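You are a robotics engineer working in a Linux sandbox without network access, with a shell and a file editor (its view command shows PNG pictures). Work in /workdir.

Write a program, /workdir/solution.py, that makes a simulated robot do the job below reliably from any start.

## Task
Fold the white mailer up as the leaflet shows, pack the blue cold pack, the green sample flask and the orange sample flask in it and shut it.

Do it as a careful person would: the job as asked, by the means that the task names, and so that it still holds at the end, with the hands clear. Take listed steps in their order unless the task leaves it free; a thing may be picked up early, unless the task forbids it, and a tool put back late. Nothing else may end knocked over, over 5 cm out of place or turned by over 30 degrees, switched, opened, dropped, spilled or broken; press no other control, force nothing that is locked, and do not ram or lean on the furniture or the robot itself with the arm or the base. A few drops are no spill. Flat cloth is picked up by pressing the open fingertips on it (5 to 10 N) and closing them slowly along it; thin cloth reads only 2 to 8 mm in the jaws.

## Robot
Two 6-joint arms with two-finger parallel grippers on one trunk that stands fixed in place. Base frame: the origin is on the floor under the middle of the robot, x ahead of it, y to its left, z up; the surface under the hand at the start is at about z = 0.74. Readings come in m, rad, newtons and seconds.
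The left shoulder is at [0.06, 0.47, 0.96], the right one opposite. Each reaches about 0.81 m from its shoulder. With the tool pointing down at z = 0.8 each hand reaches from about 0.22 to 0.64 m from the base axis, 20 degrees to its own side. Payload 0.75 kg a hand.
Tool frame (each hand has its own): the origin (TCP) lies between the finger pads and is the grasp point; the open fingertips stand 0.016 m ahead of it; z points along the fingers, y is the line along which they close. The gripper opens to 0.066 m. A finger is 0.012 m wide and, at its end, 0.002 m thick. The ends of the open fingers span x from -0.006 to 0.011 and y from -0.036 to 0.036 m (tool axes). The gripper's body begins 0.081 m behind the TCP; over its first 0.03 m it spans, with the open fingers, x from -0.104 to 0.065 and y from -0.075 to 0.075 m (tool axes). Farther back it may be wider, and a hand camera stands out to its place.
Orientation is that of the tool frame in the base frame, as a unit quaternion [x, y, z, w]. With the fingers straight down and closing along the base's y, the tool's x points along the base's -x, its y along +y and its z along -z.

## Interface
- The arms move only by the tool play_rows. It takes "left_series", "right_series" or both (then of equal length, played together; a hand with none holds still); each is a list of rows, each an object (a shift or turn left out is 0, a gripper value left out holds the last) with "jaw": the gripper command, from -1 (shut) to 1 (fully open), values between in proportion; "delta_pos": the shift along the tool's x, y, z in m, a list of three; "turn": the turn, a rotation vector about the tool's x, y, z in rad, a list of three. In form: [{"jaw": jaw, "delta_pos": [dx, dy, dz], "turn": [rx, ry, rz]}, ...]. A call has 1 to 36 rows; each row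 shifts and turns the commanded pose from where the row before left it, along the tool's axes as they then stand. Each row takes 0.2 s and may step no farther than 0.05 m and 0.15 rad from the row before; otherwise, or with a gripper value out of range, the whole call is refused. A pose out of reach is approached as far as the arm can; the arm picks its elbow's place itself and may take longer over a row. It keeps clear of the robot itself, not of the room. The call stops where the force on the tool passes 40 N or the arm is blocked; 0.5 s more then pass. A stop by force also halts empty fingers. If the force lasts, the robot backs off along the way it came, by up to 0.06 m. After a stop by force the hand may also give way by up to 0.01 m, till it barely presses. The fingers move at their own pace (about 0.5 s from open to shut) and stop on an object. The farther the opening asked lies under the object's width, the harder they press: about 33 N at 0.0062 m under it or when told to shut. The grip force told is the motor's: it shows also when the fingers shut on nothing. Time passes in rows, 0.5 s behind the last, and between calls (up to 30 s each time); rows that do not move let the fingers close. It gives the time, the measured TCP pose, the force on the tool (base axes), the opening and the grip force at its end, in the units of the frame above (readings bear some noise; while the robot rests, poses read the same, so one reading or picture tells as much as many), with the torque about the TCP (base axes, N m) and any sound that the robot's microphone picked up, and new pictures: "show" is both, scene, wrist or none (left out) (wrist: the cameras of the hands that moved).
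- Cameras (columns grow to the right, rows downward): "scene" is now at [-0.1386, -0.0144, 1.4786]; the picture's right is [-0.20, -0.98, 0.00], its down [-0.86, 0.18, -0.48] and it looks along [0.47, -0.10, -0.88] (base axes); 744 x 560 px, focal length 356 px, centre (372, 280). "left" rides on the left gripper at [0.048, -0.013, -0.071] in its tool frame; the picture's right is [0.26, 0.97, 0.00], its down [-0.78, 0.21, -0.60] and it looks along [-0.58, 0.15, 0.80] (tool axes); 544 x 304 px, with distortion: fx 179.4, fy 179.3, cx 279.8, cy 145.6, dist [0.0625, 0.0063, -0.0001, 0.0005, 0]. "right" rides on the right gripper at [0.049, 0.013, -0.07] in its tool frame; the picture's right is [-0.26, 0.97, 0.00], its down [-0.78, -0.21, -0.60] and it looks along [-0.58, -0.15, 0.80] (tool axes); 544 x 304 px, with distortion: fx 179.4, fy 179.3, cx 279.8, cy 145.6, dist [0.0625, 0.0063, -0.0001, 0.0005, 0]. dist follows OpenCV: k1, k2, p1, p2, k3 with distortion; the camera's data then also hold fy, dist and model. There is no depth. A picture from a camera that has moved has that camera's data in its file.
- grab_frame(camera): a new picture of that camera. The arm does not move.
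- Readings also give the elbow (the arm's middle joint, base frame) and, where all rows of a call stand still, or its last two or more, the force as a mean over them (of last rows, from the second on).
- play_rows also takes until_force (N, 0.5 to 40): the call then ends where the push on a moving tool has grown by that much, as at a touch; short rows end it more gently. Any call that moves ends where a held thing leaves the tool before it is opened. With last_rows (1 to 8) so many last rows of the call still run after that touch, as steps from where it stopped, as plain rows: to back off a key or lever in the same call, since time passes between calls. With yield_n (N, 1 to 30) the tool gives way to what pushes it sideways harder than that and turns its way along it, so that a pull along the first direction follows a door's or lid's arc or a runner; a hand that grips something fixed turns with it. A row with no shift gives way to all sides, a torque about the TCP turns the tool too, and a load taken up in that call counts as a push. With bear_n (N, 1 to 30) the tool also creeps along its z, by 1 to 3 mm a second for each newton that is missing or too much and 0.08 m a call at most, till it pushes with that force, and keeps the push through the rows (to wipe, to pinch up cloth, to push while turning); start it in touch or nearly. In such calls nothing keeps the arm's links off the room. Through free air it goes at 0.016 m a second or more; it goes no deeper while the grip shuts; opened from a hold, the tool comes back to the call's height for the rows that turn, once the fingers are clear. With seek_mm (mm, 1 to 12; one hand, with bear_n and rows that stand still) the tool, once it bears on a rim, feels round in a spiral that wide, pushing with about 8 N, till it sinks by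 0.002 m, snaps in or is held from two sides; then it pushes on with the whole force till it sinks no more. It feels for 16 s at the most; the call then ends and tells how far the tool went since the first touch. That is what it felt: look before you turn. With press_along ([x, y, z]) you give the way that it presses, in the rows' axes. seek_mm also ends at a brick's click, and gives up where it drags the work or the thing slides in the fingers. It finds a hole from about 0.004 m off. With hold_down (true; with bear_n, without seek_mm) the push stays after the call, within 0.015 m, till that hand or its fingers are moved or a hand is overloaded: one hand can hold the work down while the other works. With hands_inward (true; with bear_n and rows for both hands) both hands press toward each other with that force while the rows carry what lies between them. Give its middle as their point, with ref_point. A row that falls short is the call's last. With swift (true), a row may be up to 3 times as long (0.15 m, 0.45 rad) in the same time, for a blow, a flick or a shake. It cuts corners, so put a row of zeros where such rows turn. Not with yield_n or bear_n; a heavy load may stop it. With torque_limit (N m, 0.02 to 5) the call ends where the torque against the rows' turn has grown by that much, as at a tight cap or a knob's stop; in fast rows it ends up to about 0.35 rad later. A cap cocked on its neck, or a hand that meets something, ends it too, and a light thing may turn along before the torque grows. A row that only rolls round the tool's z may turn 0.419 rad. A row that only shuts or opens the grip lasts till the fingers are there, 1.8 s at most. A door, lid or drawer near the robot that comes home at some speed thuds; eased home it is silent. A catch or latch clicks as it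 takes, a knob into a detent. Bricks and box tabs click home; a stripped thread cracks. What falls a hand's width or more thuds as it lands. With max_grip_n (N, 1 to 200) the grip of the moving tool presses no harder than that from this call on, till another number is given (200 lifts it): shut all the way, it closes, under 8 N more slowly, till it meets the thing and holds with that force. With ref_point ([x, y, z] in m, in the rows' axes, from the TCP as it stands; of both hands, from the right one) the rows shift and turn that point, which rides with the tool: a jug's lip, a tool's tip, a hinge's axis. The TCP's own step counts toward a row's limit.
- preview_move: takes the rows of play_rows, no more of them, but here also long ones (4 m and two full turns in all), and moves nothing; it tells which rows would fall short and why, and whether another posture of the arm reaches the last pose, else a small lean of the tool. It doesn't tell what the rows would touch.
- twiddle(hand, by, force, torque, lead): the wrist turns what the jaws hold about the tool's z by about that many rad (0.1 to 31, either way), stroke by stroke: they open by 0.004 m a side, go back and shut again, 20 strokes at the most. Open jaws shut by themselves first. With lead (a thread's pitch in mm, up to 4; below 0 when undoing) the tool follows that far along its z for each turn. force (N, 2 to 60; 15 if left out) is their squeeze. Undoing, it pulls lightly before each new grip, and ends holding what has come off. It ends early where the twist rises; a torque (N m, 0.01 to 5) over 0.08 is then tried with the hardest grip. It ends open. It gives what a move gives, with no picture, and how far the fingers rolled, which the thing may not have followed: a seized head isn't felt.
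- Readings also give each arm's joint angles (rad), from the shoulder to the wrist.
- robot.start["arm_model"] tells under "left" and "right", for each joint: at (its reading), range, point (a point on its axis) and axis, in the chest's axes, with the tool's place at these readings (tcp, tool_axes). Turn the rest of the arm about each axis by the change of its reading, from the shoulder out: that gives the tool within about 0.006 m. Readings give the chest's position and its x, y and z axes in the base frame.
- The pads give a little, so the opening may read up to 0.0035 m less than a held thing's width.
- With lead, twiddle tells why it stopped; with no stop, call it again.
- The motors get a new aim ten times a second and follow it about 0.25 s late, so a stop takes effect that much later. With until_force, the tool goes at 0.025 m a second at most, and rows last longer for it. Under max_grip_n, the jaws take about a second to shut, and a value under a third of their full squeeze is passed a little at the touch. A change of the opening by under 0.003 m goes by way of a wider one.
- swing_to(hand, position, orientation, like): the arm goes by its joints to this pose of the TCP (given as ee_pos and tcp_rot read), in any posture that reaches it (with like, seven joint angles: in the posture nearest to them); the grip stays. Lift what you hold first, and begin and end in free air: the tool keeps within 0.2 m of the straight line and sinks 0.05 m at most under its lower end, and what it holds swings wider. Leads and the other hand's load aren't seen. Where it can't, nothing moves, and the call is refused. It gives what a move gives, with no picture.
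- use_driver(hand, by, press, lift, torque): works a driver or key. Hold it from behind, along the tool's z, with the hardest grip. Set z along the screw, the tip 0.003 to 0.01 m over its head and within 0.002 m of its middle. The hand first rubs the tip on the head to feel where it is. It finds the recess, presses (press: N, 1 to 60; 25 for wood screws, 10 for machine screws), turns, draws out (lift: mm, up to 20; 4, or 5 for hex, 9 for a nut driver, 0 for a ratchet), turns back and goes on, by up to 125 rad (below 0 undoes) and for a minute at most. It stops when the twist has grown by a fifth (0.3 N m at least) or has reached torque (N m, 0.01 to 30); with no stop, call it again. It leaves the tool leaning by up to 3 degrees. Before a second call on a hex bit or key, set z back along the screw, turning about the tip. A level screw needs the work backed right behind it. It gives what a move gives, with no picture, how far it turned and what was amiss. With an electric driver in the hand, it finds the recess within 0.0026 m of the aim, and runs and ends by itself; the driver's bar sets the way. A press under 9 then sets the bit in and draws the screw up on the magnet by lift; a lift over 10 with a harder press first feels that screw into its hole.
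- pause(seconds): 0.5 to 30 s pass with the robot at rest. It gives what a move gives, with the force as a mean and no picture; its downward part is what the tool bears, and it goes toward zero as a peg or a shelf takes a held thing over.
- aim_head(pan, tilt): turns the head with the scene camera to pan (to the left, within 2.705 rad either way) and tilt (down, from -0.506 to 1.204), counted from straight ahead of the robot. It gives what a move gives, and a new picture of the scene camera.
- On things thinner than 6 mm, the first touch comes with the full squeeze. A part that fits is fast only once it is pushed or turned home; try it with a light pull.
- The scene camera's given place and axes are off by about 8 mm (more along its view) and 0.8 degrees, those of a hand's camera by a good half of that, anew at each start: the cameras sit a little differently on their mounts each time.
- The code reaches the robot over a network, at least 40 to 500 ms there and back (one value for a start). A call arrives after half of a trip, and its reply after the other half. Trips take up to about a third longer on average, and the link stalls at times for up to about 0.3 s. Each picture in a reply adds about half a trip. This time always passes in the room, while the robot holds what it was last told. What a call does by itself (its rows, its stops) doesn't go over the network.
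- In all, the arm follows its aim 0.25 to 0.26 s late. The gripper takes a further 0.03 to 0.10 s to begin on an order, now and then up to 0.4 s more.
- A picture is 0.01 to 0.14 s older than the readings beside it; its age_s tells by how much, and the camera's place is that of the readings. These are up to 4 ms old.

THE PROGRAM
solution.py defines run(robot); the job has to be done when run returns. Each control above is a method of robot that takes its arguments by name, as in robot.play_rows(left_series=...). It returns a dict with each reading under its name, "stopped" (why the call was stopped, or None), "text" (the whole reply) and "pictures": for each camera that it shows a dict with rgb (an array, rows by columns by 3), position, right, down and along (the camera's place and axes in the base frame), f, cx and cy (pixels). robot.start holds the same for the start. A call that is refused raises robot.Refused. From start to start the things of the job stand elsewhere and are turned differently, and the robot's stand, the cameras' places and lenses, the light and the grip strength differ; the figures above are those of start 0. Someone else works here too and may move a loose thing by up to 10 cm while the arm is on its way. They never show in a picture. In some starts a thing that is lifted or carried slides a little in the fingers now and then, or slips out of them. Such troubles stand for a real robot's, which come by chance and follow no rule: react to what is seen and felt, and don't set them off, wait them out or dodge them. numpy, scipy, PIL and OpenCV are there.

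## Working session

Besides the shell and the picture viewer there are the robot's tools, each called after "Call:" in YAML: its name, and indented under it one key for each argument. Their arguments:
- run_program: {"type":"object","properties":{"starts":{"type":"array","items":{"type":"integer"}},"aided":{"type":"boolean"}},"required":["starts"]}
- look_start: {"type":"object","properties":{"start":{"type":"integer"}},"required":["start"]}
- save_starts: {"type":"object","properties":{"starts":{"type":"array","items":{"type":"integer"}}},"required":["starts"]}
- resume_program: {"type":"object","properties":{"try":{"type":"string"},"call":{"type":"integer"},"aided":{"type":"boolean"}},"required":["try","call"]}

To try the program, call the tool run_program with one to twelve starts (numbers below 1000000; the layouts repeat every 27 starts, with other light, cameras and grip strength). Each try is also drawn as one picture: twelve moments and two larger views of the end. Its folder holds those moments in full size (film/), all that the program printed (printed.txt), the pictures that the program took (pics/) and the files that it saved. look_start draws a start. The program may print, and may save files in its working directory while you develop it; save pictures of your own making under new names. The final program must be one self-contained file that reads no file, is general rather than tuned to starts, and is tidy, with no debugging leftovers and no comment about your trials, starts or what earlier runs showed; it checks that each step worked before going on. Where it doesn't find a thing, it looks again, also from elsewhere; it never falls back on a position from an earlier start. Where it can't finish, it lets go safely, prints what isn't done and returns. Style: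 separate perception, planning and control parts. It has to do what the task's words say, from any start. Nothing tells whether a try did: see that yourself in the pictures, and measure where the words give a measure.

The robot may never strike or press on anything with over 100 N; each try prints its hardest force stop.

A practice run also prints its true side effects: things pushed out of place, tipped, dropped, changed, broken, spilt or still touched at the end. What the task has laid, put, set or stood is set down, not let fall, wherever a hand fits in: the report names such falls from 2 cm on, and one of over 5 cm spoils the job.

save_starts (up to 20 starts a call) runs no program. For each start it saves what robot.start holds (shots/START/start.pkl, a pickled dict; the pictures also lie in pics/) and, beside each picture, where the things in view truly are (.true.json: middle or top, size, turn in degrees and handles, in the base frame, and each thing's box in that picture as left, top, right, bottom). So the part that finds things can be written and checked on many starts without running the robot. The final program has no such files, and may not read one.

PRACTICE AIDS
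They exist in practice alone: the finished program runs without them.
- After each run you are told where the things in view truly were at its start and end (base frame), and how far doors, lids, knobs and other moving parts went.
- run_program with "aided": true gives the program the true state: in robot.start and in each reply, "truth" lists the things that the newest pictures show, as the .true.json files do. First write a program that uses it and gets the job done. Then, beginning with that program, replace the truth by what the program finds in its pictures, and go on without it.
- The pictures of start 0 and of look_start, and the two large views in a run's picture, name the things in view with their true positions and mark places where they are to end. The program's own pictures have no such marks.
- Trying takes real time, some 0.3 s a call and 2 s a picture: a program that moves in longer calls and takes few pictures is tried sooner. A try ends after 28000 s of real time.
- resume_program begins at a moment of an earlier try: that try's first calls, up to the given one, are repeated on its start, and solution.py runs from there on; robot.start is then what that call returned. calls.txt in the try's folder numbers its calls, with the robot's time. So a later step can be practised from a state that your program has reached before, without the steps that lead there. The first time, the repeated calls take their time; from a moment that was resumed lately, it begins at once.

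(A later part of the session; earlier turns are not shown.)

```bash
cd /workdir; for r in 064 066 067 080 083 085 087 091 096; do echo $r $(ls runs/${r}_start13/shot*_scene.pkl | sed 's/.*shot//;s/_scene.pkl//' | tr '\n' ' '); done; cat > tmp/m1.py <<'E'
import pickle,cv2,numpy as np,sys
L=[a.split(':') for a in sys.argv[1:]]
T=[]
import glob
for r,n in L:
    d=pickle.load(open(glob.glob(f'/workdir/runs/{r}_*/shot{int(n):03d}_scene.pkl')[0],'rb')); im=d['pic']['rgb'][150:370,260:540]
    im=cv2.resize(im,None,fx=1.9,fy=1.9,interpolation=cv2.INTER_CUBIC); cv2.putText(im,f'{r}:{n}',(5,20),0,.6,(255,255,0),2); T.append(im)
while len(T)%3: T.append(T[0]*0)
cv2.imwrite('/workdir/tmp/m1.png',np.vstack([np.hstack(T[i:i+3]) for i in range(0,len(T),3)])[...,::-1])
E
grep -h "^#" runs/064_start13/log.txt | cut -c1-110 | head -50
```

```text
064 054 056 058 061 063 065 067 069 071 073 075 077 079 081 083 086 088 090 092 094 096 099 101 107 109 111 113 115 117 119 121 123 125 127
066 108 110 112 114 116 118 120 122 124 126 128 130 132 134 136 138 140 142 144 146 148 150 152 154 156 158 160 162 164 166 168 170 172 174 177
067 151 153 155 157 159 161 163 165 167 169 171 173 175 177 179 181 184
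080 166 168 170 172 174 176 178 180 182 184 186 188 190 192 194 196 198 201 203 205 208 210
083 197 199 201 203 205 207 209 212 214 216 218 222 224
085 236 238 240 242 244 246 248 250 252 254 256 258 260 262 264 266 268 270 272 274 276 278 280 282 284 286 288 290 292 294 296 298 305 307
087 287 289 291 293 295 297 299 301 303 305 312 314 316
091 389 390 398 400 402 407 409 412 414 417 419 421 423 425 427 429 431
096 416 418 420 422 424 426 428 430 432 434 436 438 440 442 444 446 448 450 453 458 460 462 464 466 468 470 472 474 476 478 480 482 484 486 490 492 494 496 499 501 503
#54 t0 grab scene base [0.294, -0.242, 0.741] yaw -2 tilt 0 | Lo=6 Lt=14 Li=19 
#56 moved  pl [ 305.4 -213.3    0.3] tip [ -0.9 200.8  47.5] goal [  0.7 203.5  45.2] Lo=8.4 Lt=13.6 Li=26.7 B
#58 presented  pl [ 303.2 -211.5    0.5] tip [-14.5 201.2  79.1] goal [-13.1 201.8  76.6] Lo=8.9 Lt=13.1 Li=26
#61 laid  pl [ 305.6 -205.1   -0.4] tip [ -1.7 201.   37.4] goal [ -1.8 195.3  41.2] Lo=6.1 Lt=13.9 Li=37.5 B=
#63 45  pl [ 298.7 -206.5   -2.1] tip [235.  -46.2 147.9] goal [231.7 -41.5 155.3] Li=38.5 B=27.7 lid=12.1 LBe
#65 70  pl [ 298.5 -206.9   -1.9] tip [142.  -47.1 194.9] goal [138.3 -45.1 197.2] Li=39.1 B=59.6 lid=9.8 LBe=
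#67 100  pl [ 297.6 -206.8   -2.4] tip [ 44.  -29.7 144.7] goal [ 42.3 -29.8 145.6] Li=39.2 B=93.3 lid=7.1 LBe
#69 down  pl [ 295.6 -207.1   -2.4] tip [ 16.3 -18.2  44.7] goal [ 11.2 -14.6  44.9] Li=39.3 B=135.2 lid=0.7 L
#71 press -15  pl [ 292.6 -206.9   -3.1] tip [ 12.8 -17.9  41.8] goal [ 14.4 -14.5  44.9] Li=39.5 B=139.3 lid=
#73 press -29  pl [ 289.8 -206.3   -3.7] tip [ 10.9 -18.4  37.3] goal [ 17.3 -14.7  44.9] Li=40.0 B=144.7 lid=
#75 press -38  pl [ 286.  -206.3   -4.6] tip [  7.5 -17.7  33.8] goal [ 21.4 -14.1  44.9] Li=40.3 B=148.5 lid=
#77 press -44  pl [ 286.  -206.3   -4.6] tip [  5.9 -17.9  31.2] goal [ 21.4 -14.1  44.9] Li=40.3 B=151.2 lid=
#79 press -48  pl [ 284.2 -206.3   -5. ] tip [  4.6 -17.9  27.7] goal [ 23.3 -13.8  44.9] Li=40.5 B=154.8 lid=
#81 press -54  pl [ 280.  -206.3   -5.8] tip [  2.4 -18.2  23. ] goal [ 27.6 -13.1  44.9] Li=40.7 B=159.9 lid=
#83 rest  pl [ 283.6 -208.2   -4.8] tip [ 75.  -15.5  60.3] goal [ 75.4 -14.8  64.3] Li=40.7 B=92.3 lid=-4.7 L
#86 nose up  pl [ 341.1 -178.    -2.7] tip [-100.7  -67.8  146.3] goal [-101.2  -64.8  148.9] Li=37.1 F=1.0 B=
#88 in  pl [ 343.1 -177.6   -2.2] tip [-65.9 -65.2  84.6] goal [-67.1 -63.   85.6] Li=37.7 F=1.5 B=92.5 lid=No
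#90 shut  pl [ 347.5 -176.8   -1.2] tip [-70.2 -62.8  86.6] goal [-72.6 -62.8  85.6] Li=38.5 F=22.6 B=90.0 lid
#92 45  pl [ 344.5 -177.6   -1.2] tip [-69.2 -62.6  74.4] goal [-70.  -61.9  75.3] Li=37.9 F=38.8 B=90.0 lid=N
#94 65  pl [ 343.5 -176.6   -0.5] tip [-65.2 -62.5  61.7] goal [-65.8 -61.9  62.5] Li=38.1 F=58.8 B=89.8 lid=N
#96 92  pl [ 345.5 -176.4    0.1] tip [-58.4 -62.2  41.9] goal [-58.1 -61.5  43.5] Li=37.8 F=86.2 B=87.9 lid=N
#99 lean  pl [ 345.5 -175.2    0.8] tip [-61.6 -60.7  42.9] goal [-58.9 -61.9  43.5] Li=39.5 F=81.0 B=87.6 lid
#101 hard  pl [ 343.5 -175.8    0.7] tip [-59.1 -60.4  42.9] goal [-56.8 -61.5  43.5] Li=39.5 F=85.8 B=87.4 li
#107 let go  pl [ 336.5 -191.2    3.8] tip [-59.3 -62.3  30.5] goal [-52.1 -43.4  43.5] Li=20.5 F=89.7 B=85.9 
#109 start  pl [ 336.5 -191.2    3.8] tip [-93.  118.2  29.3] goal [-92.9 116.9  27. ] LFe=-1.3 F=89.7 B=85.9 
#111 20  pl [ 336.7 -192.2    3.6] tip [-58.1 131.8  28.3] goal [-49.6 132.9  27. ] LFe=20.9 F=90.0 B=85.9 lid
#113 100  pl [ 336.7 -192.2    3.6] tip [-15.1  92.2  27.1] goal [-16.3  88.4  27. ] LFe=95.3 F=90.1 B=85.9 li
#115 143  pl [ 336.5 -192.2    3.8] tip [-23.7  63.4  27.2] goal [-29.1  59.7  27. ] LFe=133.8 F=90.0 B=85.9 l
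#117 rest  pl [ 336.3 -192.2    4.1] tip [-14.3 171.8  77.8] goal [-12.8 172.8  77. ] LFe=69.2 F=90.0 B=85.9 l
#119 start  pl [ 336.1 -192.2    4.1] tip [ 95.7 111.   28.5] goal [ 97.3 110.5  27. ] LBe=-22.8 F=90.0 B=86.0
#121 20  pl [ 335.9 -192.2    4.1] tip [ 50.7 132.8  25.5] goal [ 49.4 132.1  27. ] LBe=16.9 F=90.1 B=93.0 lid
#123 100  pl [ 335.5 -192.2    4.3] tip [20.1 96.4 26.9] goal [16.9 87.3 27. ] LBe=87.7 F=90.1 B=92.2 lid=None
#125 143  pl [ 335.5 -192.2    4.3] tip [32.4 67.1 28.6] goal [30.1 58.5 27. ] LBe=137.7 F=90.1 B=83.9 lid=-4.
#127 rest  pl [ 335.5 -192.2    4.3] tip [17.2 87.3 25.9] goal [ 15.2 171.7  77. ] LBe=99.9 F=90.1 B=82.0 lid=
```

```bash
cd /workdir; python3 tmp/m1.py 064:56 064:83 064:107 066:132 067:165 083:224 085:238 085:256 085:274 087:316 091:414 096:458; for r in 066 067 080 083 085 087; do echo == $r; grep -v "clear" runs/${r}_start13/log.txt | cut -c1-170; done
```

```text
== 066
#108 t0 grab scene base [0.33, -0.192, 0.742] yaw 4 tilt 0 | F=90 B=86 LBe=-25 RBe=-30 Lo=1 Li=21 
#110 start  pl [ 335.1 -191.2    4.1] tip [-86.6 125.1  29.7] goal [-86.8 123.7  27. ] LFe=-1.3 F=90.0 B=86.2 lid=None F [-4. 10.  2.] w0
#112 90  pl [ 335.3 -192.     3.5] tip [-18.9  98.1  26.9] goal [-16.3  96.7  27. ] LFe=87.8 F=90.5 B=86.2 lid=None F [-7. 10.  3.] w0
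#114 158  pl [ 334.5 -192.2    3.8] tip [-28.8  58.2  27.8] goal [-37.1  53.9  27. ] LFe=153.1 F=90.3 B=86.2 lid=None F [-4. 13.  4.] w0
#116 rest  pl [ 334.3 -192.2    4.1] tip [-11.3 164.3  66.4] goal [-10.6 165.2  67. ] LFe=79.9 F=90.3 B=86.2 lid=None F [  5. -10.  -4.] w0
      base [0.329, -0.194, 0.741] yaw 4 tilt 0 | F=90 B=86 LFe=80 LBe=-25 Li=20
#118 start  pl [ 334.3 -192.2    4.1] tip [ 95.4 111.9  28.8] goal [ 97.1 110.6  27. ] LBe=-24.0 F=90.3 B=86.3 lid=None F [-8.  9.  3.] w0
#120 20  pl [ 334.1 -192.     4.2] tip [ 51.  132.3  24.8] goal [ 49.5 131.8  27. ] LBe=16.7 F=90.3 B=93.3 lid=None F [ 8. -7. -6.] w0
#122 98  pl [ 333.3 -191.5    4.6] tip [26.8 92.5 27.4] goal [17.5 87.9 27. ] LBe=93.7 F=90.6 B=92.3 lid=None F [-5. 11.  4.] w0
#124 rest  pl [ 333.1 -191.5    4.6] tip [ 21.9 176.3  67.2] goal [ 22.9 177.3  67. ] LBe=47.0 F=90.6 B=92.3 lid=None F [ 6. -7. -6.] w0
      base [0.328, -0.193, 0.741] yaw 5 tilt 0 | F=91 B=92 LFe=80 LBe=47 Li=20
#126 start  pl [ 333.1 -191.5    4.6] tip [ 44.5 133.8  43.4] goal [ 45.4 131.1  42. ] LBe=47.0 F=90.6 B=92.3 lid=None F [-4. 10.  2.] w0
#128 100  pl [ 333.1 -191.5    4.6] tip [22.1 90.8 33.7] goal [15.8 87.5 30. ] LBe=96.9 F=90.6 B=91.9 lid=-5.1 F [-3. 14.  5.] w0
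#130 152  pl [ 333.5 -192.1    4.4] tip [31.7 56.2 30.6] goal [33.8 55.1 30. ] LBe=141.8 F=90.5 B=79.3 lid=-5.6 F [-7. 17.  3.] w0
#132 rest  pl [ 330.7 -190.3    6.1] tip [ 19.  161.5  75.1] goal [ 19.1 161.4  75.3] LBe=73.3 F=90.4 B=79.3 lid=None F [  4. -11.  -4.] w0
      base [0.325, -0.192, 0.741] yaw 6 tilt 0 | F=90 B=79 LFe=72 LBe=73 Li=20
== checkpoint 132 
#134 in  pl [ 331.1 -190.5    5.9] tip [ -2.4 207.   37. ] goal [ -1.1 207.   34.4] Lo=0.0 Lt=0.1 Li=20.5 LFe=72.1 LBe=73.3 F=90.5 B=79.3 F [-3.  5.  5.] w66
#136 shut  pl [ 331.1 -190.3    5.9] tip [ -2.3 203.5  38. ] goal [ -1.2 206.8  34.4] Lo=5.3 Lt=6.2 Li=31.9 LFe=72.1 LBe=73.2 F=90.5 B=79.4 F [-1.  3.  4.] w2
#138 20  pl [ 330.9 -188.7    6.5] tip [ -1.9 191.7  65. ] goal [  0.9 190.6  69.4] Lo=17.1 Lt=8.0 Li=32.1 LFe=73.3 LBe=73.2 F=87.8 B=80.1 F [ 1. -2. -8.] w2
#140 40  pl [ 332.3 -187.7    6.3] tip [ -0.8 171.6  96.1] goal [ -1.4 168.3  97. ] Lo=33.0 Lt=6.4 Li=29.0 LFe=82.0 LBe=73.4 F=88.2 B=82.3 F [-5. 11.  0.] w2
#142 60  pl [ 332.5 -188.3    5.7] tip [ -1.5 148.6 115.5] goal [ -3.1 143.5 116.2] Lo=52.1 Lt=2.4 Li=20.8 LFe=86.3 LBe=81.0 F=89.2 B=82.3 F [-6. 15. -0.] w2
#144 85  pl [ 332.5 -189.3    5.7] tip [ -1.  111.  128.1] goal [ -2.7 107.3 127.5] Lo=78.5 Lt=-4.1 Li=7.8 LFe=88.7 LBe=87.1 F=89.7 B=81.8 F [-9. 19. -1.] w2
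#146 off  pl [ 332.6 -189.6    5.5] tip [ -3.9 117.2 167.4] goal [ -3.2 115.5 171.8] Lo=None Lt=1.1 Li=20.6 LFe=85.0 LBe=74.3 F=89.8 B=81.7 F [ 0. -1. -5.] w30
      base [0.327, -0.191, 0.744] yaw 5 tilt 2 | F=90 B=82 LFe=85 LBe=74 RBe=-29 Lt=1 Li=21 Ro=2
#148 nudge  pl [ 334.5 -192.3    3.9] tip [ 33.9 131.3 140.9] goal [ 29.7 128.8 140. ] F=90.3 B=88.6 lid=None Lw=31.7 F [ 9. -9. -1.] w0
#150 nudged  pl [ 331.9 -191.1    5.4] tip [ 54.8 174.4 163.7] goal [ 57.2 172.1 165. ] F=90.2 B=88.1 lid=None Lw=12.0 F [ 6. -8. -3.] w0
      base [0.326, -0.193, 0.743] yaw 5 tilt 1 | F=90 B=88 LFe=80 RBe=-29 Lt=1 Li=20 Ro=1 Lw=12 Rw=-1
== checkpoint 150 
#152 (205, 95)  pl [ 332.1 -191.1    5.4] tip [ -1.9 205.6  97.6] goal [ -0.5 205.   95. ] Lo=16.1 Lt=1.1 Li=20.5 LFe=None LBe=72.8 F=90.1 B=87.8 F [ 2. -0.  4.] w0
#154 (153, 87)  pl [ 332.3 -191.3    5.2] tip [ -1.4 154.1  87.8] goal [ -0.6 152.9  86.7] Lo=16.7 Lt=1.1 Li=20.5 LFe=80.4 LBe=72.8 F=90.0 B=87.7 F [-5.  9.  1.] w0
#156 (125, 99)  pl [ 332.3 -191.3    5.2] tip [ -1.2 126.5  98.9] goal [ -0.  124.5  98.5] Lo=17.0 Lt=1.1 Li=20.5 LFe=80.5 LBe=72.8 F=90.0 B=87.6 F [-6. 10.  1.] w0
#158 slid  pl [ 313.4 -123.7   -2.4] tip [-15.4 122.3  99.4] goal [-13.5 122.7  98.5] Lo=20.9 Lt=1.1 Li=20.5 LFe=80.0 LBe=73.3 F=89.2 B=85.8 F [ 5. -8. -4.] w0
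      base [0.308, -0.125, 0.741] yaw -2 tilt 0 | F=89 B=86 LFe=80 LBe=73 Lo=21 Lt=1 Li=20 Ro=1 Lw=12
== checkpoint 158 
#160 (97, 103)  pl [ 313.4 -123.7   -2.4] tip [ -1.6 107.7  99.9] goal [ -0.9 105.5  99.1] Lo=20.9 Lt=1.1 Li=20.5 LFe=80.1 LBe=73.3 F=89.3 B=85.8 F [-6.  9.  0.] w20
#162 (71, 103)  pl [ 313.4 -123.7   -2.3] tip [-1.8 93.9 96.6] goal [ 0.  92.5 95.5] Lo=20.9 Lt=1.1 Li=20.5 LFe=80.2 LBe=73.3 F=89.3 B=None F [-6. 11.  1.] w45
#164 (50, 100)  pl [ 313.4 -123.7   -2.4] tip [-1.7 81.2 92.5] goal [-0.  79.8 91.5] Lo=20.9 Lt=1.1 Li=20.5 LFe=80.3 LBe=73.3 F=89.3 B=85.8 F [-7. 11.  0.] w62
#166 (39, 84)  pl [ 313.4 -123.7   -2.4] tip [-0.8 71.3 76.6] goal [-0.  69.8 75.2] Lo=20.9 Lt=1.1 Li=20.5 LFe=80.4 LBe=73.3 F=89.4 B=85.8 F [-6. 12.  1.] w62
#168 (41, 62)  pl [ 313.4 -123.7   -2.4] tip [ 0.  71.6 56.1] goal [-0.  70.1 54.7] Lo=20.9 Lt=1.1 Li=20.5 LFe=None LBe=73.3 F=89.4 B=85.8 F [-5. 14.  0.] w60
#170 (50, 45)  pl [ 313.4 -123.7   -2.4] tip [-0.5 75.2 42.9] goal [-0.  73.8 41.7] Lo=23.7 Lt=1.1 Li=20.5 LFe=None LBe=73.3 F=89.5 B=85.6 F [-5. 13.  2.] w48
== checkpoint 170 
#172 in  pl [ 313.4 -123.7   -2.4] tip [-0.2 81.9 38.2] goal [-0.  81.  37.1] Lo=23.7 Lt=1.1 Li=20.5 F=89.6 B=85.6 F [-7. 15.  2.] w34
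#174 shut  pl [ 313.4 -123.7   -2.4] tip [ 0.5 90.2 38.3] goal [ 0. 90. 38.] Lo=23.7 Lt=1.1 Li=20.5 F=89.6 B=85.6 F [-5. 11.  1.] w2
      base [0.308, -0.125, 0.741] yaw -2 tilt 0 | F=90 B=86 LBe=73 Lo=24 Lt=1 Li=20 Ro=1 lid=-5 Lw=12
#176 wait  pl [ 313.4 -123.7   -2.4] tip [ 0.6 90.9 38.2] goal [ 0. 90. 38.] Lo=23.7 Lt=1.0 Li=20.5 F=89.6 B=85.6 F [-6. 14.  0.] w2
#177 wait  pl [ 313.4 -123.7   -2.4] tip [ 0.6 90.9 38.2] goal [ 0. 90. 38.] Lo=23.7 Lt=1.0 Li=20.5 F=89.5 B=85.6 F [-6. 14.  0.] w2
== 067
#151 t0 grab scene base [0.327, -0.193, 0.743] yaw 5 tilt 1 | F=90 B=88 LFe=80 RBe=-29 Lt=1 Li=20 Ro=1 Lw=12 Rw=-1 
#153 (262, 35)  pl [ 328.7 -189.3    4.8] tip [  0.2 259.4  38. ] goal [  0.7 259.9  35. ] Lo=24.3 Lt=1.1 Li=20.5 LFe=79.8 LBe=None F=85.7 B=85.5 F [-4.  5.  4.] w0
#155 (198, 40)  pl [ 328.5 -189.3    4.5] tip [ -0.1 198.   43.9] goal [ -0.6 198.   40. ] Lo=27.1 Lt=1.1 Li=20.5 LFe=79.8 LBe=73.8 F=85.7 B=84.7 F [-4.  5.  0.] w0
#157 (180, 51)  pl [ 328.5 -189.5    4.4] tip [  0.7 180.3  56.1] goal [ -0.4 179.8  51.5] Lo=36.2 Lt=2.1 Li=22.8 LFe=79.8 LBe=75.1 F=85.7 B=82.3 F [-4.  8.  3.] w0
#159 (157, 78)  pl [ 328.1 -189.5    4.6] tip [  0.5 159.9  76.9] goal [  1.  157.2  78.1] Lo=49.5 Lt=2.5 Li=22.9 LFe=83.0 LBe=78.3 F=85.6 B=79.9 F [ 0.  1. -6.] w0
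#161 (127, 95)  pl [ 327.9 -189.5    4.6] tip [ -0.3 129.9  96.5] goal [  0.2 127.2  95.5] Lo=65.0 Lt=3.4 Li=24.6 LFe=85.8 LBe=83.2 F=85.6 B=79.8 F [-6. 11.  1.] w0
#165 slid  pl [ 318.2 -126.5   -2.1] tip [-17.4 129.2  96.2] goal [-17.  127.9  95.5] Lo=66.1 Lt=3.1 Li=23.4 LFe=88.3 LBe=84.0 F=90.7 B=81.0 F [ 5. -8. -4.] w0
      base [0.313, -0.128, 0.741] yaw -2 tilt 0 | F=91 B=81 LFe=88 LBe=84 Lo=66 Lt=3 Li=23 Ro=1 Lw=12
== checkpoint 165 
#167 (97, 103)  pl [ 318.2 -126.5   -2.1] tip [ -1.7 108.2 100.4] goal [ -0.9 105.5  99.1] Lo=82.1 Lt=3.2 Li=23.5 LFe=None LBe=87.7 F=90.6 B=80.7 F [-6. 10.  1.] w20
#169 (71, 103)  pl [ 318.2 -126.5   -2.1] tip [ 1.3 95.7 97.4] goal [-0.  92.5 95.5] Lo=90.3 Lt=8.5 Li=31.9 LFe=None LBe=90.0 F=90.6 B=80.7 F [-5. 12.  2.] w45
#171 (50, 100)  pl [ 318.2 -126.5   -2.1] tip [ 3.3 84.6 93.8] goal [-0.  79.8 91.5] Lo=90.3 Lt=16.0 Li=46.2 LFe=None LBe=90.1 F=90.5 B=80.7 F [-7. 15.  1.] w61
#173 (39, 84)  pl [ 318.2 -126.5   -2.1] tip [ 3.4 73.  78.7] goal [-0.  69.8 75.2] Lo=90.3 Lt=26.1 Li=58.0 LFe=None LBe=90.1 F=90.5 B=80.7 F [-6. 13.  4.] w62
#175 (41, 62)  pl [ 318.2 -126.5   -2.1] tip [ 3.2 71.6 59.4] goal [-0.  70.1 54.7] Lo=90.3 Lt=27.3 Li=80.7 LFe=None LBe=90.0 F=90.5 B=80.7 F [-3. 11.  4.] w60
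#177 (50, 45)  pl [ 318.2 -126.3   -2. ] tip [ 1.6 73.9 46.5] goal [ 0.2 73.6 41.7] Lo=86.6 Lt=24.6 Li=105.2 LFe=None LBe=88.8 F=90.5 B=80.7 F [-7. 14.  4.] w48
== checkpoint 177 
#179 in  pl [ 317.6 -126.3   -2. ] tip [ 2.  80.  42.3] goal [ 0.6 81.  37.1] Lo=89.3 Lt=22.5 Li=122.1 F=90.5 B=80.8 F [-6. 14.  2.] w35
#181 shut  pl [ 317.6 -126.5   -2. ] tip [ 1.5 89.5 40.7] goal [ 0.  90.2 38. ] Lo=90.4 Lt=57.2 Li=122.3 F=90.5 B=81.0 F [-6. 14.  1.] w8
      base [0.312, -0.128, 0.742] yaw -2 tilt 0 | F=90 B=81 LBe=90 RBe=-26 Lo=90 Lt=57 Li=122 Ro=0 Lw=12
#183 wait  pl [ 317.6 -126.3   -2. ] tip [ 1.2 89.4 40.6] goal [ 0. 90. 38.] Lo=90.4 Lt=57.6 Li=121.9 F=90.5 B=81.2 F [-4.  9.  2.] w8
#184 wait  pl [ 317.6 -126.3   -2. ] tip [ 1.2 89.4 40.6] goal [ 0. 90. 38.] Lo=90.4 Lt=57.7 Li=121.9 F=90.5 B=81.2 F [-4.  9.  2.] w8
== 080
#166 t0 grab scene base [0.313, -0.128, 0.741] yaw -2 tilt 0 | F=91 B=81 LFe=88 LBe=84 RBe=-25 Lo=66 Lt=3 Li=23 Ro=1 Lw=12 
#168 (100, 152, 100)  pl [ 318.2 -126.5   -2.1] tip [ 97.2 152.8 100.5] goal [100. 152. 100.] Lo=54.2 Lt=2.6 Li=23.2 LFe=87.5 LBe=80.4 F=90.5 B=80.6 lid=None Lw=12.0 F [-
#170 (100, 110, 112)  pl [ 318.2 -126.5   -2.1] tip [ 99.5 113.1 112.7] goal [100. 110. 112.] Lo=73.9 Lt=3.2 Li=23.5 LFe=88.6 LBe=85.4 F=90.5 B=79.2 lid=-5.1 Lw=12.0 F [-
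#172 (53, 110, 112)  pl [ 316.7 -125.7   -1.4] tip [ 62.2 113.1 113.9] goal [ 56.  108.5 112. ] Lo=72.3 Lt=4.6 Li=26.4 LFe=88.6 LBe=87.7 F=90.7 B=None lid=-4.7 Lw=11.2 F 
#174 (44, 110, 112)  pl [ 315.4 -124.9   -0.5] tip [ 60.1 113.2 115.5] goal [ 49.9 107.2 112. ] Lo=72.2 Lt=4.5 Li=26.2 LFe=88.8 LBe=87.8 F=91.5 B=None lid=-4.0 Lw=9.5 F [
#176 (66, 156, 98)  pl [ 315.4 -124.9   -0.5] tip [ 71.1 152.5  99.8] goal [ 73.3 152.5  98. ] Lo=52.9 Lt=3.1 Li=23.8 LFe=87.5 LBe=85.8 F=90.7 B=88.5 lid=None Lw=8.8 F [ 
#178 (0, 156, 92)  pl [ 315.4 -124.9   -0.5] tip [ 39.7 154.   94.5] goal [ 40.3 153.4  92. ] Lo=52.6 Lt=2.4 Li=23.0 LFe=87.5 LBe=85.6 F=90.7 B=88.2 lid=None Lw=8.8 F [ 8
== checkpoint 178 
#180 (94, 88)  pl [ 315.6 -124.7   -0.7] tip [-9.8 95.5 90.7] goal [-10.6  93.8  88. ] Lo=87.4 Lt=2.7 Li=23.0 F=90.7 B=87.7 F [-5. 11.  2.] w30
#182 (80, 87)  pl [ 316.2 -125.1   -0.8] tip [-10.   86.   88.8] goal [-11.3  80.1  87. ] Lo=90.3 Lt=14.9 Li=35.1 F=90.6 B=87.7 F [-6. 16.  3.] w33
#184 (72, 80)  pl [ 316.4 -125.3   -1.1] tip [-8.3 76.2 84.5] goal [-11.8  72.3  80. ] Lo=90.3 Lt=40.4 Li=35.7 F=90.6 B=None F [-4. 13.  5.] w36
#186 (62, 68)  pl [ 316.4 -125.5   -1.2] tip [-8.1 63.8 74.3] goal [-11.8  62.4  68. ] Lo=90.3 Lt=65.5 Li=37.2 F=90.6 B=87.6 F [-4. 11.  3.] w42
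#188 (50, 44)  pl [ 316.4 -125.3   -1.1] tip [-9.8 50.  48.3] goal [-11.5  50.3  44. ] Lo=88.2 Lt=91.5 Li=37.3 F=90.6 B=87.6 F [-6. 13.  3.] w50
#190 (54, 20)  pl [ 316.4 -125.3   -1.1] tip [-12.4  52.3  24.9] goal [-11.6  54.3  20. ] Lo=89.0 Lt=97.8 Li=49.2 F=90.6 B=87.6 F [-6. 14.  3.] w46
== checkpoint 190 
#192 (68, 26)  pl [ 316.6 -125.7   -1.4] tip [-13.9  66.9  24. ] goal [-12.3  68.6  26. ] Lo=90.0 Lt=98.6 Li=62.8 F=90.5 B=87.6 F [  8. -18.  -4.] w29
#194 (78, 34)  pl [ 315.4 -123.7   -0.5] tip [-14.8  74.2  27.4] goal [-10.   76.8  34. ] Lo=89.2 Lt=81.9 Li=86.6 F=90.5 B=87.6 F [  8. -21.  -8.] w20
#196 (85, 40)  pl [ 314.4 -122.3    0.1] tip [-14.3  82.1  32.3] goal [-8.1 82.5 40. ] Lo=90.0 Lt=69.3 Li=110.7 F=90.4 B=86.7 F [ 1. -8. -5.] w12
== checkpoint 196 
#198 off  pl [ 314.4 -122.3    0.1] tip [ -9.8  90.5 106.5] goal [ -8.1  88.5 110. ] Lo=89.9 Lt=69.3 Li=109.5 F=90.4 B=86.7 lid=-4.9 F [-0. -0. -6.] w25
      base [0.309, -0.124, 0.741] yaw 0 tilt 0 | F=90 B=87 LFe=90 LBe=90 Lo=90 Lt=69 Li=110 Ro=0 lid=-5 Lw=9
#201 above  pl [ 314.4 -122.3    0.1] tip [-6.1 88.2 84.8] goal [-5. 87. 86.] Lo=89.9 Lt=69.3 Li=109.5 F=90.4 B=86.7 lid=-4.9 F [-6. 10.  1.] w0
#203 touch  pl [ 314.4 -122.3    0.1] tip [-5.  86.5 79.2] goal [-5. 87. 78.] Lo=89.9 Lt=69.3 Li=109.4 F=90.4 B=86.7 lid=-4.9 F [ 1. -2.  3.] w0
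[]
#205 8  pl [ 314.4 -122.3    0.1] tip [-4.9 86.5 78.7] goal [-5. 87. 78.] Lo=89.9 Lt=69.5 Li=109.2 F=90.3 B=86.7 lid=-4.9 F [ 0. -3.  9.] w0
[]
#208 16  pl [ 314.4 -122.3    0.1] tip [-4.7 86.6 78.6] goal [-5. 87. 78.] Lo=89.8 Lt=69.7 Li=109.0 F=90.3 B=86.7 lid=-4.9 F [-1. -3. 14.] w0
#210 off  pl [ 314.4 -122.3    0.1] tip [ -5.7  88.5 103.2] goal [ -5.  87. 108.] Lo=89.9 Lt=69.5 Li=109.2 F=90.3 B=86.7 lid=-4.9 F [ 0. -0. -5.] w0
      base [0.309, -0.124, 0.741] yaw 0 tilt 0 | F=90 B=87 LFe=90 LBe=90 Lo=90 Lt=70 Li=109 Ro=0 lid=-5 Lw=9
== checkpoint 210 
== 083
#197 t0 grab scene base [0.309, -0.124, 0.741] yaw 0 tilt 0 | F=90 B=87 RBe=-26 Lo=90 Lt=69 Li=110 Ro=0 lid=-5 Rw=-1 
#199 (74, 32)  pl [ 314.4 -122.3    0.1] tip [-10.7  73.5  33.9] goal [-10.  74.  32.] Lo=89.9 Lt=69.3 Li=109.6 F=90.4 B=86.7 F [ 2. -5.  0.] w60
      tab [85.0, 3.0] 59.6 0.0 [-10.7  73.7  33.9]
#201 push  pl [ 313.2 -121.3    1. ] tip [-10.7 102.2  34.5] goal [ -7.1 103.1  34.1] Lo=89.9 Lt=69.1 Li=109.9 F=90.4 B=86.7 F [-5.  8. -1.] w35
      tab [85.14, 3.02] 35.1 1.4 [-11.   84.7  33.3]
#203 push  pl [ 313.2 -121.1    1. ] tip [-11.3 100.   33.7] goal [ -7.1 102.9  34.1] Lo=89.8 Lt=75.4 Li=104.8 F=90.3 B=86.7 F [ 1. -4. -1.] w29
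      tab [86.49, 2.29] 29.1 2.4 [-11.6  85.5  32.8]
#205 down  pl [ 313.2 -120.7    1.2] tip [-10.7  97.5  28.2] goal [ -6.9 102.5  24.1] Lo=89.8 Lt=78.9 Li=101.4 F=90.3 B=86.7 F [-5.  9.  3.] w24
      tab [86.53, 1.87] 24.400000000000002 2.3 [-10.9  85.3  27.5]
#207 down  pl [ 312.4 -120.3    1.2] tip [-10.8  94.5  20. ] goal [ -5.9 102.1  14.1] Lo=89.7 Lt=80.7 Li=99.5 F=90.3 B=86.7 F [ 1. -4.  4.] w18 heard: click, click
      tab [86.36, 1.67] 18.4 2.0 [-11.1  85.3  19.6]
#209 off  pl [ 312.4 -120.3    1.2] tip [-11.3 101.2 100.7] goal [ -5.9 102.1 104.1] Lo=89.7 Lt=80.7 Li=98.7 F=90.3 B=86.7 F [-2. -1. -6.] w66
      tab [85.3, 1.68] 66.0 0.1 [-12.   68.3  98.3]
#212 above  pl [ 312.4 -120.3    1.2] tip [-5.1 88.3 86.2] goal [-5. 88. 86.] Lo=89.7 Lt=80.7 Li=98.7 F=90.3 B=86.7 F [-4.  5.  1.] w0
#214 touch  pl [ 312.4 -120.3    1.2] tip [-4.5 87.1 78.5] goal [-5. 88. 77.] Lo=89.7 Lt=80.7 Li=98.7 F=90.3 B=86.7 F [ 0. -1.  3.] w0
      tab [85.3, 1.68] 0.0 25.4 [-4.5 87.1 78.5]
[]
#216 8  pl [ 312.4 -120.3    1.2] tip [-4.8 87.4 77.8] goal [-5. 88. 77.] Lo=89.7 Lt=80.7 Li=98.7 F=90.3 B=86.7 F [-4.  6.  6.] w0
      tab [85.3, 1.68] 0.0 25.5 [-4.8 87.4 77.8]
[]
#218 16  pl [ 312.4 -120.3    1.2] tip [-4.8 87.5 77.7] goal [-5. 88. 77.] Lo=89.7 Lt=80.7 Li=98.7 F=90.3 B=86.7 F [ 1. -4. 14.] w0
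      tab [85.3, 1.68] 0.0 25.6 [-4.8 87.5 77.7]
[]
#222 24  pl [ 312.4 -120.3    1.2] tip [-4.6 87.9 77.3] goal [-5. 88. 77.] Lo=89.6 Lt=85.9 Li=93.5 F=90.3 B=86.7 F [-1. -2. 23.] w0
      tab [85.22, 1.06] 0.0 26.0 [-4.6 87.9 77.3]
#224 off  pl [ 312.4 -120.3    1.2] tip [ -4.8  89.3 103.6] goal [ -5.  88. 107.] Lo=89.6 Lt=86.7 Li=92.7 F=90.3 B=86.7 F [-0. -1. -5.] w0
      tab [85.21, 0.96] 0.0 25.4 [ -4.8  89.3 103.6]
      base [0.307, -0.122, 0.741] yaw 1 tilt 0 | F=90 B=87 RBe=-26 Lo=90 Lt=87 Li=93 lid=-5 Lw=9 Rw=-1
== checkpoint 224 
== 085
#236 t0 grab scene base [0.337, -0.065, 0.742] yaw 2 tilt 0 | F=86 B=87 LBe=90 Lo=90 Lt=87 Li=94 lid=-5 Lw=9 
#238 moved  pl [345.7 -71.   17.7] tip [-11.   90.1  50.1] goal [-12.9  90.6  48. ] Lo=89.7 Lt=86.6 Li=93.7 F=85.0 B=86.7 F [-6. 11.  6.] w9
      base [0.34, -0.073, 0.741] yaw 18 tilt 0 | F=85 B=87 LBe=90 Lo=90 Lt=87 Li=94 lid=-5 flap=0
#240 start  pl [345.3 -70.8  17.6] tip [  98.7 -125.    25.8] goal [  95.7 -114.    29. ] RBe=-29.1 F=83.9 B=86.8 lid=-5.0 F [-7. -4.  5.] w0
#242 20  pl [345.3 -71.   17.5] tip [  48.3 -132.4   23.4] goal [  49.8 -132.1   29. ] RBe=23.3 F=83.9 B=86.8 lid=None F [10.  3. -6.] w0
#244 100  pl [345.3 -71.   17.5] tip [ 15.4 -91.6  30.8] goal [ 16.4 -87.5  37. ] RBe=93.6 F=83.9 B=86.8 lid=None F [ 9.  1. -7.] w0
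#246 160  pl [346.3 -70.8  18.3] tip [ 37.2 -54.4  32.8] goal [ 38.4 -51.7  37. ] RBe=153.7 F=83.9 B=86.8 lid=-5.0 F [-1. -1.  4.] w0
#248 rest  pl [346.3 -70.8  18.3] tip [   7.9 -159.8   70.7] goal [   9.4 -159.3   74.3] RBe=80.4 F=83.9 B=86.8 lid=None F [-1.  1. -5.] w0
      base [0.341, -0.073, 0.741] yaw 18 tilt 0 | F=84 B=87 LBe=90 RBe=80 Lo=90 Lt=87 Li=94 Rw=-1
#250 start  pl [346.3 -71.2  18.1] tip [ -87.9 -124.3   28.3] goal [ -87.2 -122.3   29. ] RFe=0.3 F=83.9 B=86.8 lid=-5.0 F [-4. -2.  4.] w0
#252 90  pl [347.7 -70.8  19.2] tip [-20.6 -98.8  25.9] goal [-18.9 -94.3  29. ] RFe=86.3 F=83.9 B=86.8 lid=None F [-5. -5.  4.] w0
#254 158  pl [346.3 -71.8  18.3] tip [-34.6 -58.   25.5] goal [-37.9 -51.1  29. ] RFe=153.8 F=83.8 B=86.8 lid=-5.0 F [ 9.  2. -5.] w0
#256 rest  pl [346.1 -72.2  17.9] tip [ -11.7 -164.2   67.1] goal [ -10.8 -162.1   69. ] RFe=79.8 F=83.8 B=86.8 lid=None F [ 6.  3. -6.] w0
      base [0.341, -0.074, 0.741] yaw 18 tilt 0 | F=84 B=87 RFe=80 LBe=90 RBe=80 Lo=90 Lt=87 Li=94 Rw=-1
== checkpoint 256 
#258 (275, 130)  pl [345.3 -61.    3.3] tip [ -11.8 -273.1  131.2] goal [ -11.6 -273.9  130. ] Ro=0.0 Rt=0.1 Ri=0.0 RFe=79.8 RBe=None F=83.8 B=86.8 F [ 7.  1. -3.] w0
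#260 (275, 16)  pl [345.5 -60.8   3.5] tip [ -14.  -272.6   18. ] goal [ -12.8 -274.    16. ] Ro=0.0 Rt=0.1 Ri=0.0 RFe=79.8 RBe=None F=83.8 B=86.8 F [-4.  0.  5.] w0
#262 (228, 16)  pl [346.5 -59.2   3.4] tip [ -13.4 -230.3   15. ] goal [ -13.  -228.6   16. ] Ro=2.9 Rt=2.0 Ri=1.9 RFe=79.7 RBe=None F=83.8 B=86.8 F [ 4. -1. -4.] w0
#264 (215, 36)  pl [347.9 -57.8   3.5] tip [ -14.5 -218.8   36.5] goal [ -14.8 -216.9   36. ] Ro=18.0 Rt=10.3 Ri=9.6 RFe=79.7 RBe=None F=83.8 B=86.8 F [ 6. -1. -8.] w0
#266 (185, 52)  pl [348.1 -57.8   3.5] tip [  -9.5 -187.7   51.4] goal [ -10.2 -185.    52. ] Ro=34.4 Rt=9.9 Ri=9.1 RFe=79.7 RBe=80.4 F=83.8 B=86.8 F [-1. -4. -6.] w0
#268 (160, 54)  pl [348.1 -57.4   3.5] tip [  -9.3 -163.4   54.6] goal [ -10.2 -160.4   54. ] Ro=39.9 Rt=16.5 Ri=13.4 RFe=79.7 RBe=81.9 F=83.8 B=86.7 F [-0. -3. -5.] w0
#270 (141, 55)  pl [348.3 -57.3   3.8] tip [ -10.4 -145.    53.6] goal [ -11.2 -141.6   55. ] Ro=52.5 Rt=13.4 Ri=10.5 RFe=82.2 RBe=84.4 F=83.8 B=None F [-0. -2. -4.] w0
#272 (123, 67)  pl [348.  -57.3   3.5] tip [  -9.5 -127.8   63.8] goal [ -10.3 -123.9   66.8] Ro=66.9 Rt=10.2 Ri=7.6 RFe=85.4 RBe=86.6 F=83.8 B=None F [ 1. -2. -5.] w0
#274 (106, 74)  pl [348.1 -57.6   3.5] tip [  -9.4 -110.4   70.4] goal [ -10.2 -106.    74.4] Ro=80.2 Rt=6.6 Ri=5.3 RFe=87.8 RBe=88.3 F=83.8 B=86.7 F [-1. -2. -7.] w0
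== checkpoint 274 
#276 (94, 88)  pl [348.  -57.9   3.4] tip [ -8.8 -98.1  84.5] goal [ -9.9 -93.8  88. ] Ro=88.5 Rt=8.2 Ri=5.6 F=83.8 B=None F [-5. -7.  2.] w30
#278 (80, 87)  pl [348.8 -57.3   3.5] tip [ -6.5 -92.3  83.4] goal [-10.8 -80.2  87. ] Ro=90.8 Rt=18.3 Ri=6.3 F=83.8 B=None F [ -7. -14.   6.] w33
#280 (72, 80)  pl [349.3 -57.3   3.8] tip [ -6.  -84.3  77.7] goal [-11.6 -72.2  80. ] Ro=91.1 Rt=75.5 Ri=7.9 F=83.8 B=None F [ -7. -14.   8.] w35
#282 (62, 68)  pl [355.  -52.3   4.7] tip [ -7.1 -71.9  72.6] goal [-18.7 -66.5  68. ] Ro=90.9 Rt=85.5 Ri=18.1 F=83.9 B=None F [-2. -7. 10.] w42
#284 (50, 44)  pl [353.3 -55.4   4.4] tip [-16.  -52.5  42.2] goal [-16.2 -51.6  44. ] Ro=88.4 Rt=90.9 Ri=43.6 F=84.0 B=86.5 F [-5. -5.  4.] w50
#286 (54, 20)  pl [353.3 -56.    4.4] tip [-15.6 -57.1  17.7] goal [-16.2 -55.   20. ] Ro=89.0 Rt=90.6 Ri=62.4 F=84.0 B=86.5 F [-4. -6.  4.] w46
== checkpoint 286 
#288 (68, 26)  pl [350.1 -60.    4. ] tip [-14.6 -65.   21.4] goal [-12.5 -65.4  26. ] Ro=89.0 Rt=90.2 Ri=68.6 F=84.0 B=86.5 F [ 5.  9. -4.] w41
#290 (74, 32)  pl [349.3 -60.2   3.8] tip [-13.5 -72.   27.5] goal [-11.5 -71.3  32. ] Ro=89.1 Rt=90.0 Ri=73.3 F=84.0 B=86.5 F [ 0.  0. -6.] w50
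#292 open  pl [349.3 -60.2   3.8] tip [ -13.  -101.6   30.6] goal [ -10.  -101.9   34.1] Ro=89.1 Rt=89.7 Ri=72.7 F=84.0 B=86.5 F [ 4.  8. -4.] w60
#294 push  pl [347.3 -65.    4.4] tip [-13.1 -93.1  32.1] goal [ -8.7 -97.2  34.1] Ro=89.2 Rt=88.5 Ri=77.4 F=84.0 B=86.5 F [ 3. 10. -3.] w38
#296 down  pl [347.3 -64.4   4.4] tip [-10.3 -90.1  17.3] goal [ -8.7 -97.8  14.1] Ro=89.2 Rt=88.3 Ri=77.6 F=84.0 B=86.5 F [-2.  3.  8.] w38
#298 off  pl [344.6 -65.3   3.5] tip [  -5.9 -100.6   99. ] goal [ -4.4 -97.2 104.1] Ro=54.8 Rt=54.8 Ri=47.0 F=83.9 B=None F [-0.  1. -5.] w45
#305 pressed  pl [344.3 -63.9   3.2] tip [ -2.4 -88.1  78. ] goal [ -4.3 -90.   77. ] Ro=49.8 Rt=60.6 Ri=55.3 F=83.9 B=None F [ 3.  2. 21.] w0
#307 off  pl [344.3 -63.9   3.2] tip [ -4.8 -89.  107. ] goal [ -4.3 -90.  107. ] Ro=49.7 Rt=52.7 Ri=45.7 F=83.8 B=None F [ 0. -1. -5.] w0
      base [0.339, -0.066, 0.741] yaw 3 tilt 0 | F=84 RFe=82 LBe=90 RBe=84 Lo=90 Lt=86 Li=94 Ro=50 Rt=53 Ri=46 lid=-5 Lw=9
== checkpoint 307 
== 087
#287 t0 grab scene base [0.348, -0.058, 0.741] yaw 4 tilt 0 | F=84 B=86 Lo=90 Lt=86 Li=94 Ro=89 Rt=91 Ri=62 lid=-5 Lw=9 Rw=-1 flap=0 
#289 open  pl [353.3 -57.4   4.4] tip [-12.4 -98.8  13.7] goal [ -9.9 -99.6  16.6] Ro=89.3 Rt=90.7 Ri=73.6 F=84.0 B=86.5 F [-1.  3.  3.] w61
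#291 push  pl [348.3 -65.    5.1] tip [-11.2 -86.5  13.4] goal [ -5.5 -92.3  16.6] Ro=89.3 Rt=75.7 Ri=95.9 F=84.0 B=86.5 F [-1.  6.  2.] w19
#293 up  pl [348.3 -68.    5. ] tip [-11.4 -89.1  30.9] goal [ -5.  -89.3  38.6] Ro=90.0 Rt=69.9 Ri=110.1 F=84.0 B=86.5 F [-1.  4. -9.] w9
#295 down  pl [350.3 -63.8   5.6] tip [-11.1 -91.1  15.5] goal [ -8.3 -93.3  16.6] Ro=90.0 Rt=74.4 Ri=105.8 F=83.9 B=86.5 F [-2.  2.  5.] w8
#297 up  pl [349.3 -67.8   5.1] tip [-11.2 -88.9  31.1] goal [ -6.3 -89.4  38.6] Ro=89.9 Rt=72.5 Ri=107.6 F=83.9 B=86.5 F [  2.   5. -10.] w8
#299 down  pl [350.1 -64.    5.6] tip [-11.2 -91.   15.2] goal [ -8.1 -93.1  16.6] Ro=90.0 Rt=76.5 Ri=103.8 F=83.9 B=86.5 F [-4.  0.  5.] w8
#301 up  pl [349.3 -67.8   5.1] tip [-11.2 -88.9  30.7] goal [ -6.3 -89.5  38.6] Ro=89.9 Rt=73.5 Ri=106.6 F=83.9 B=86.5 F [ 1.  7. -9.] w8
#303 down  pl [349.3 -64.    5.6] tip [-10.8 -91.   14.4] goal [ -7.3 -93.2  16.6] Ro=90.1 Rt=77.8 Ri=102.4 F=83.9 B=86.5 F [-5. -1.  5.] w8
#305 off  pl [347.7 -63.2   4.8] tip [ -4.  -97.7 101.2] goal [ -4.5 -94.2 106.6] Ro=89.7 Rt=77.8 Ri=101.5 F=83.8 B=86.5 F [ 1.  0. -5.] w45
#312 pressed  pl [347.3 -63.    4.4] tip [ -4.7 -87.7  76.7] goal [ -4.1 -88.8  77. ] Ro=90.2 Rt=84.8 Ri=94.6 F=83.8 B=86.5 F [-1.  0. 21.] w0
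#314 off  pl [347.3 -63.    4.4] tip [ -5.  -89.  106.1] goal [ -4.1 -88.8 107. ] Ro=89.6 Rt=84.9 Ri=94.5 F=83.8 B=86.5 F [-0.  1. -5.] w0
      base [0.342, -0.065, 0.741] yaw 4 tilt 0 | F=84 B=86 Lo=90 Lt=85 Li=95 Ro=90 Rt=85 Ri=94 lid=-5 Lw=9 flap=0
== checkpoint 314 
      base [0.341, -0.064, 0.741] yaw 4 tilt 0 | Lo=90 Lt=84 Li=95 Rt=85 lid=-5 Lw=9 Rw=-1 flap=0
== checkpoint 316 
```

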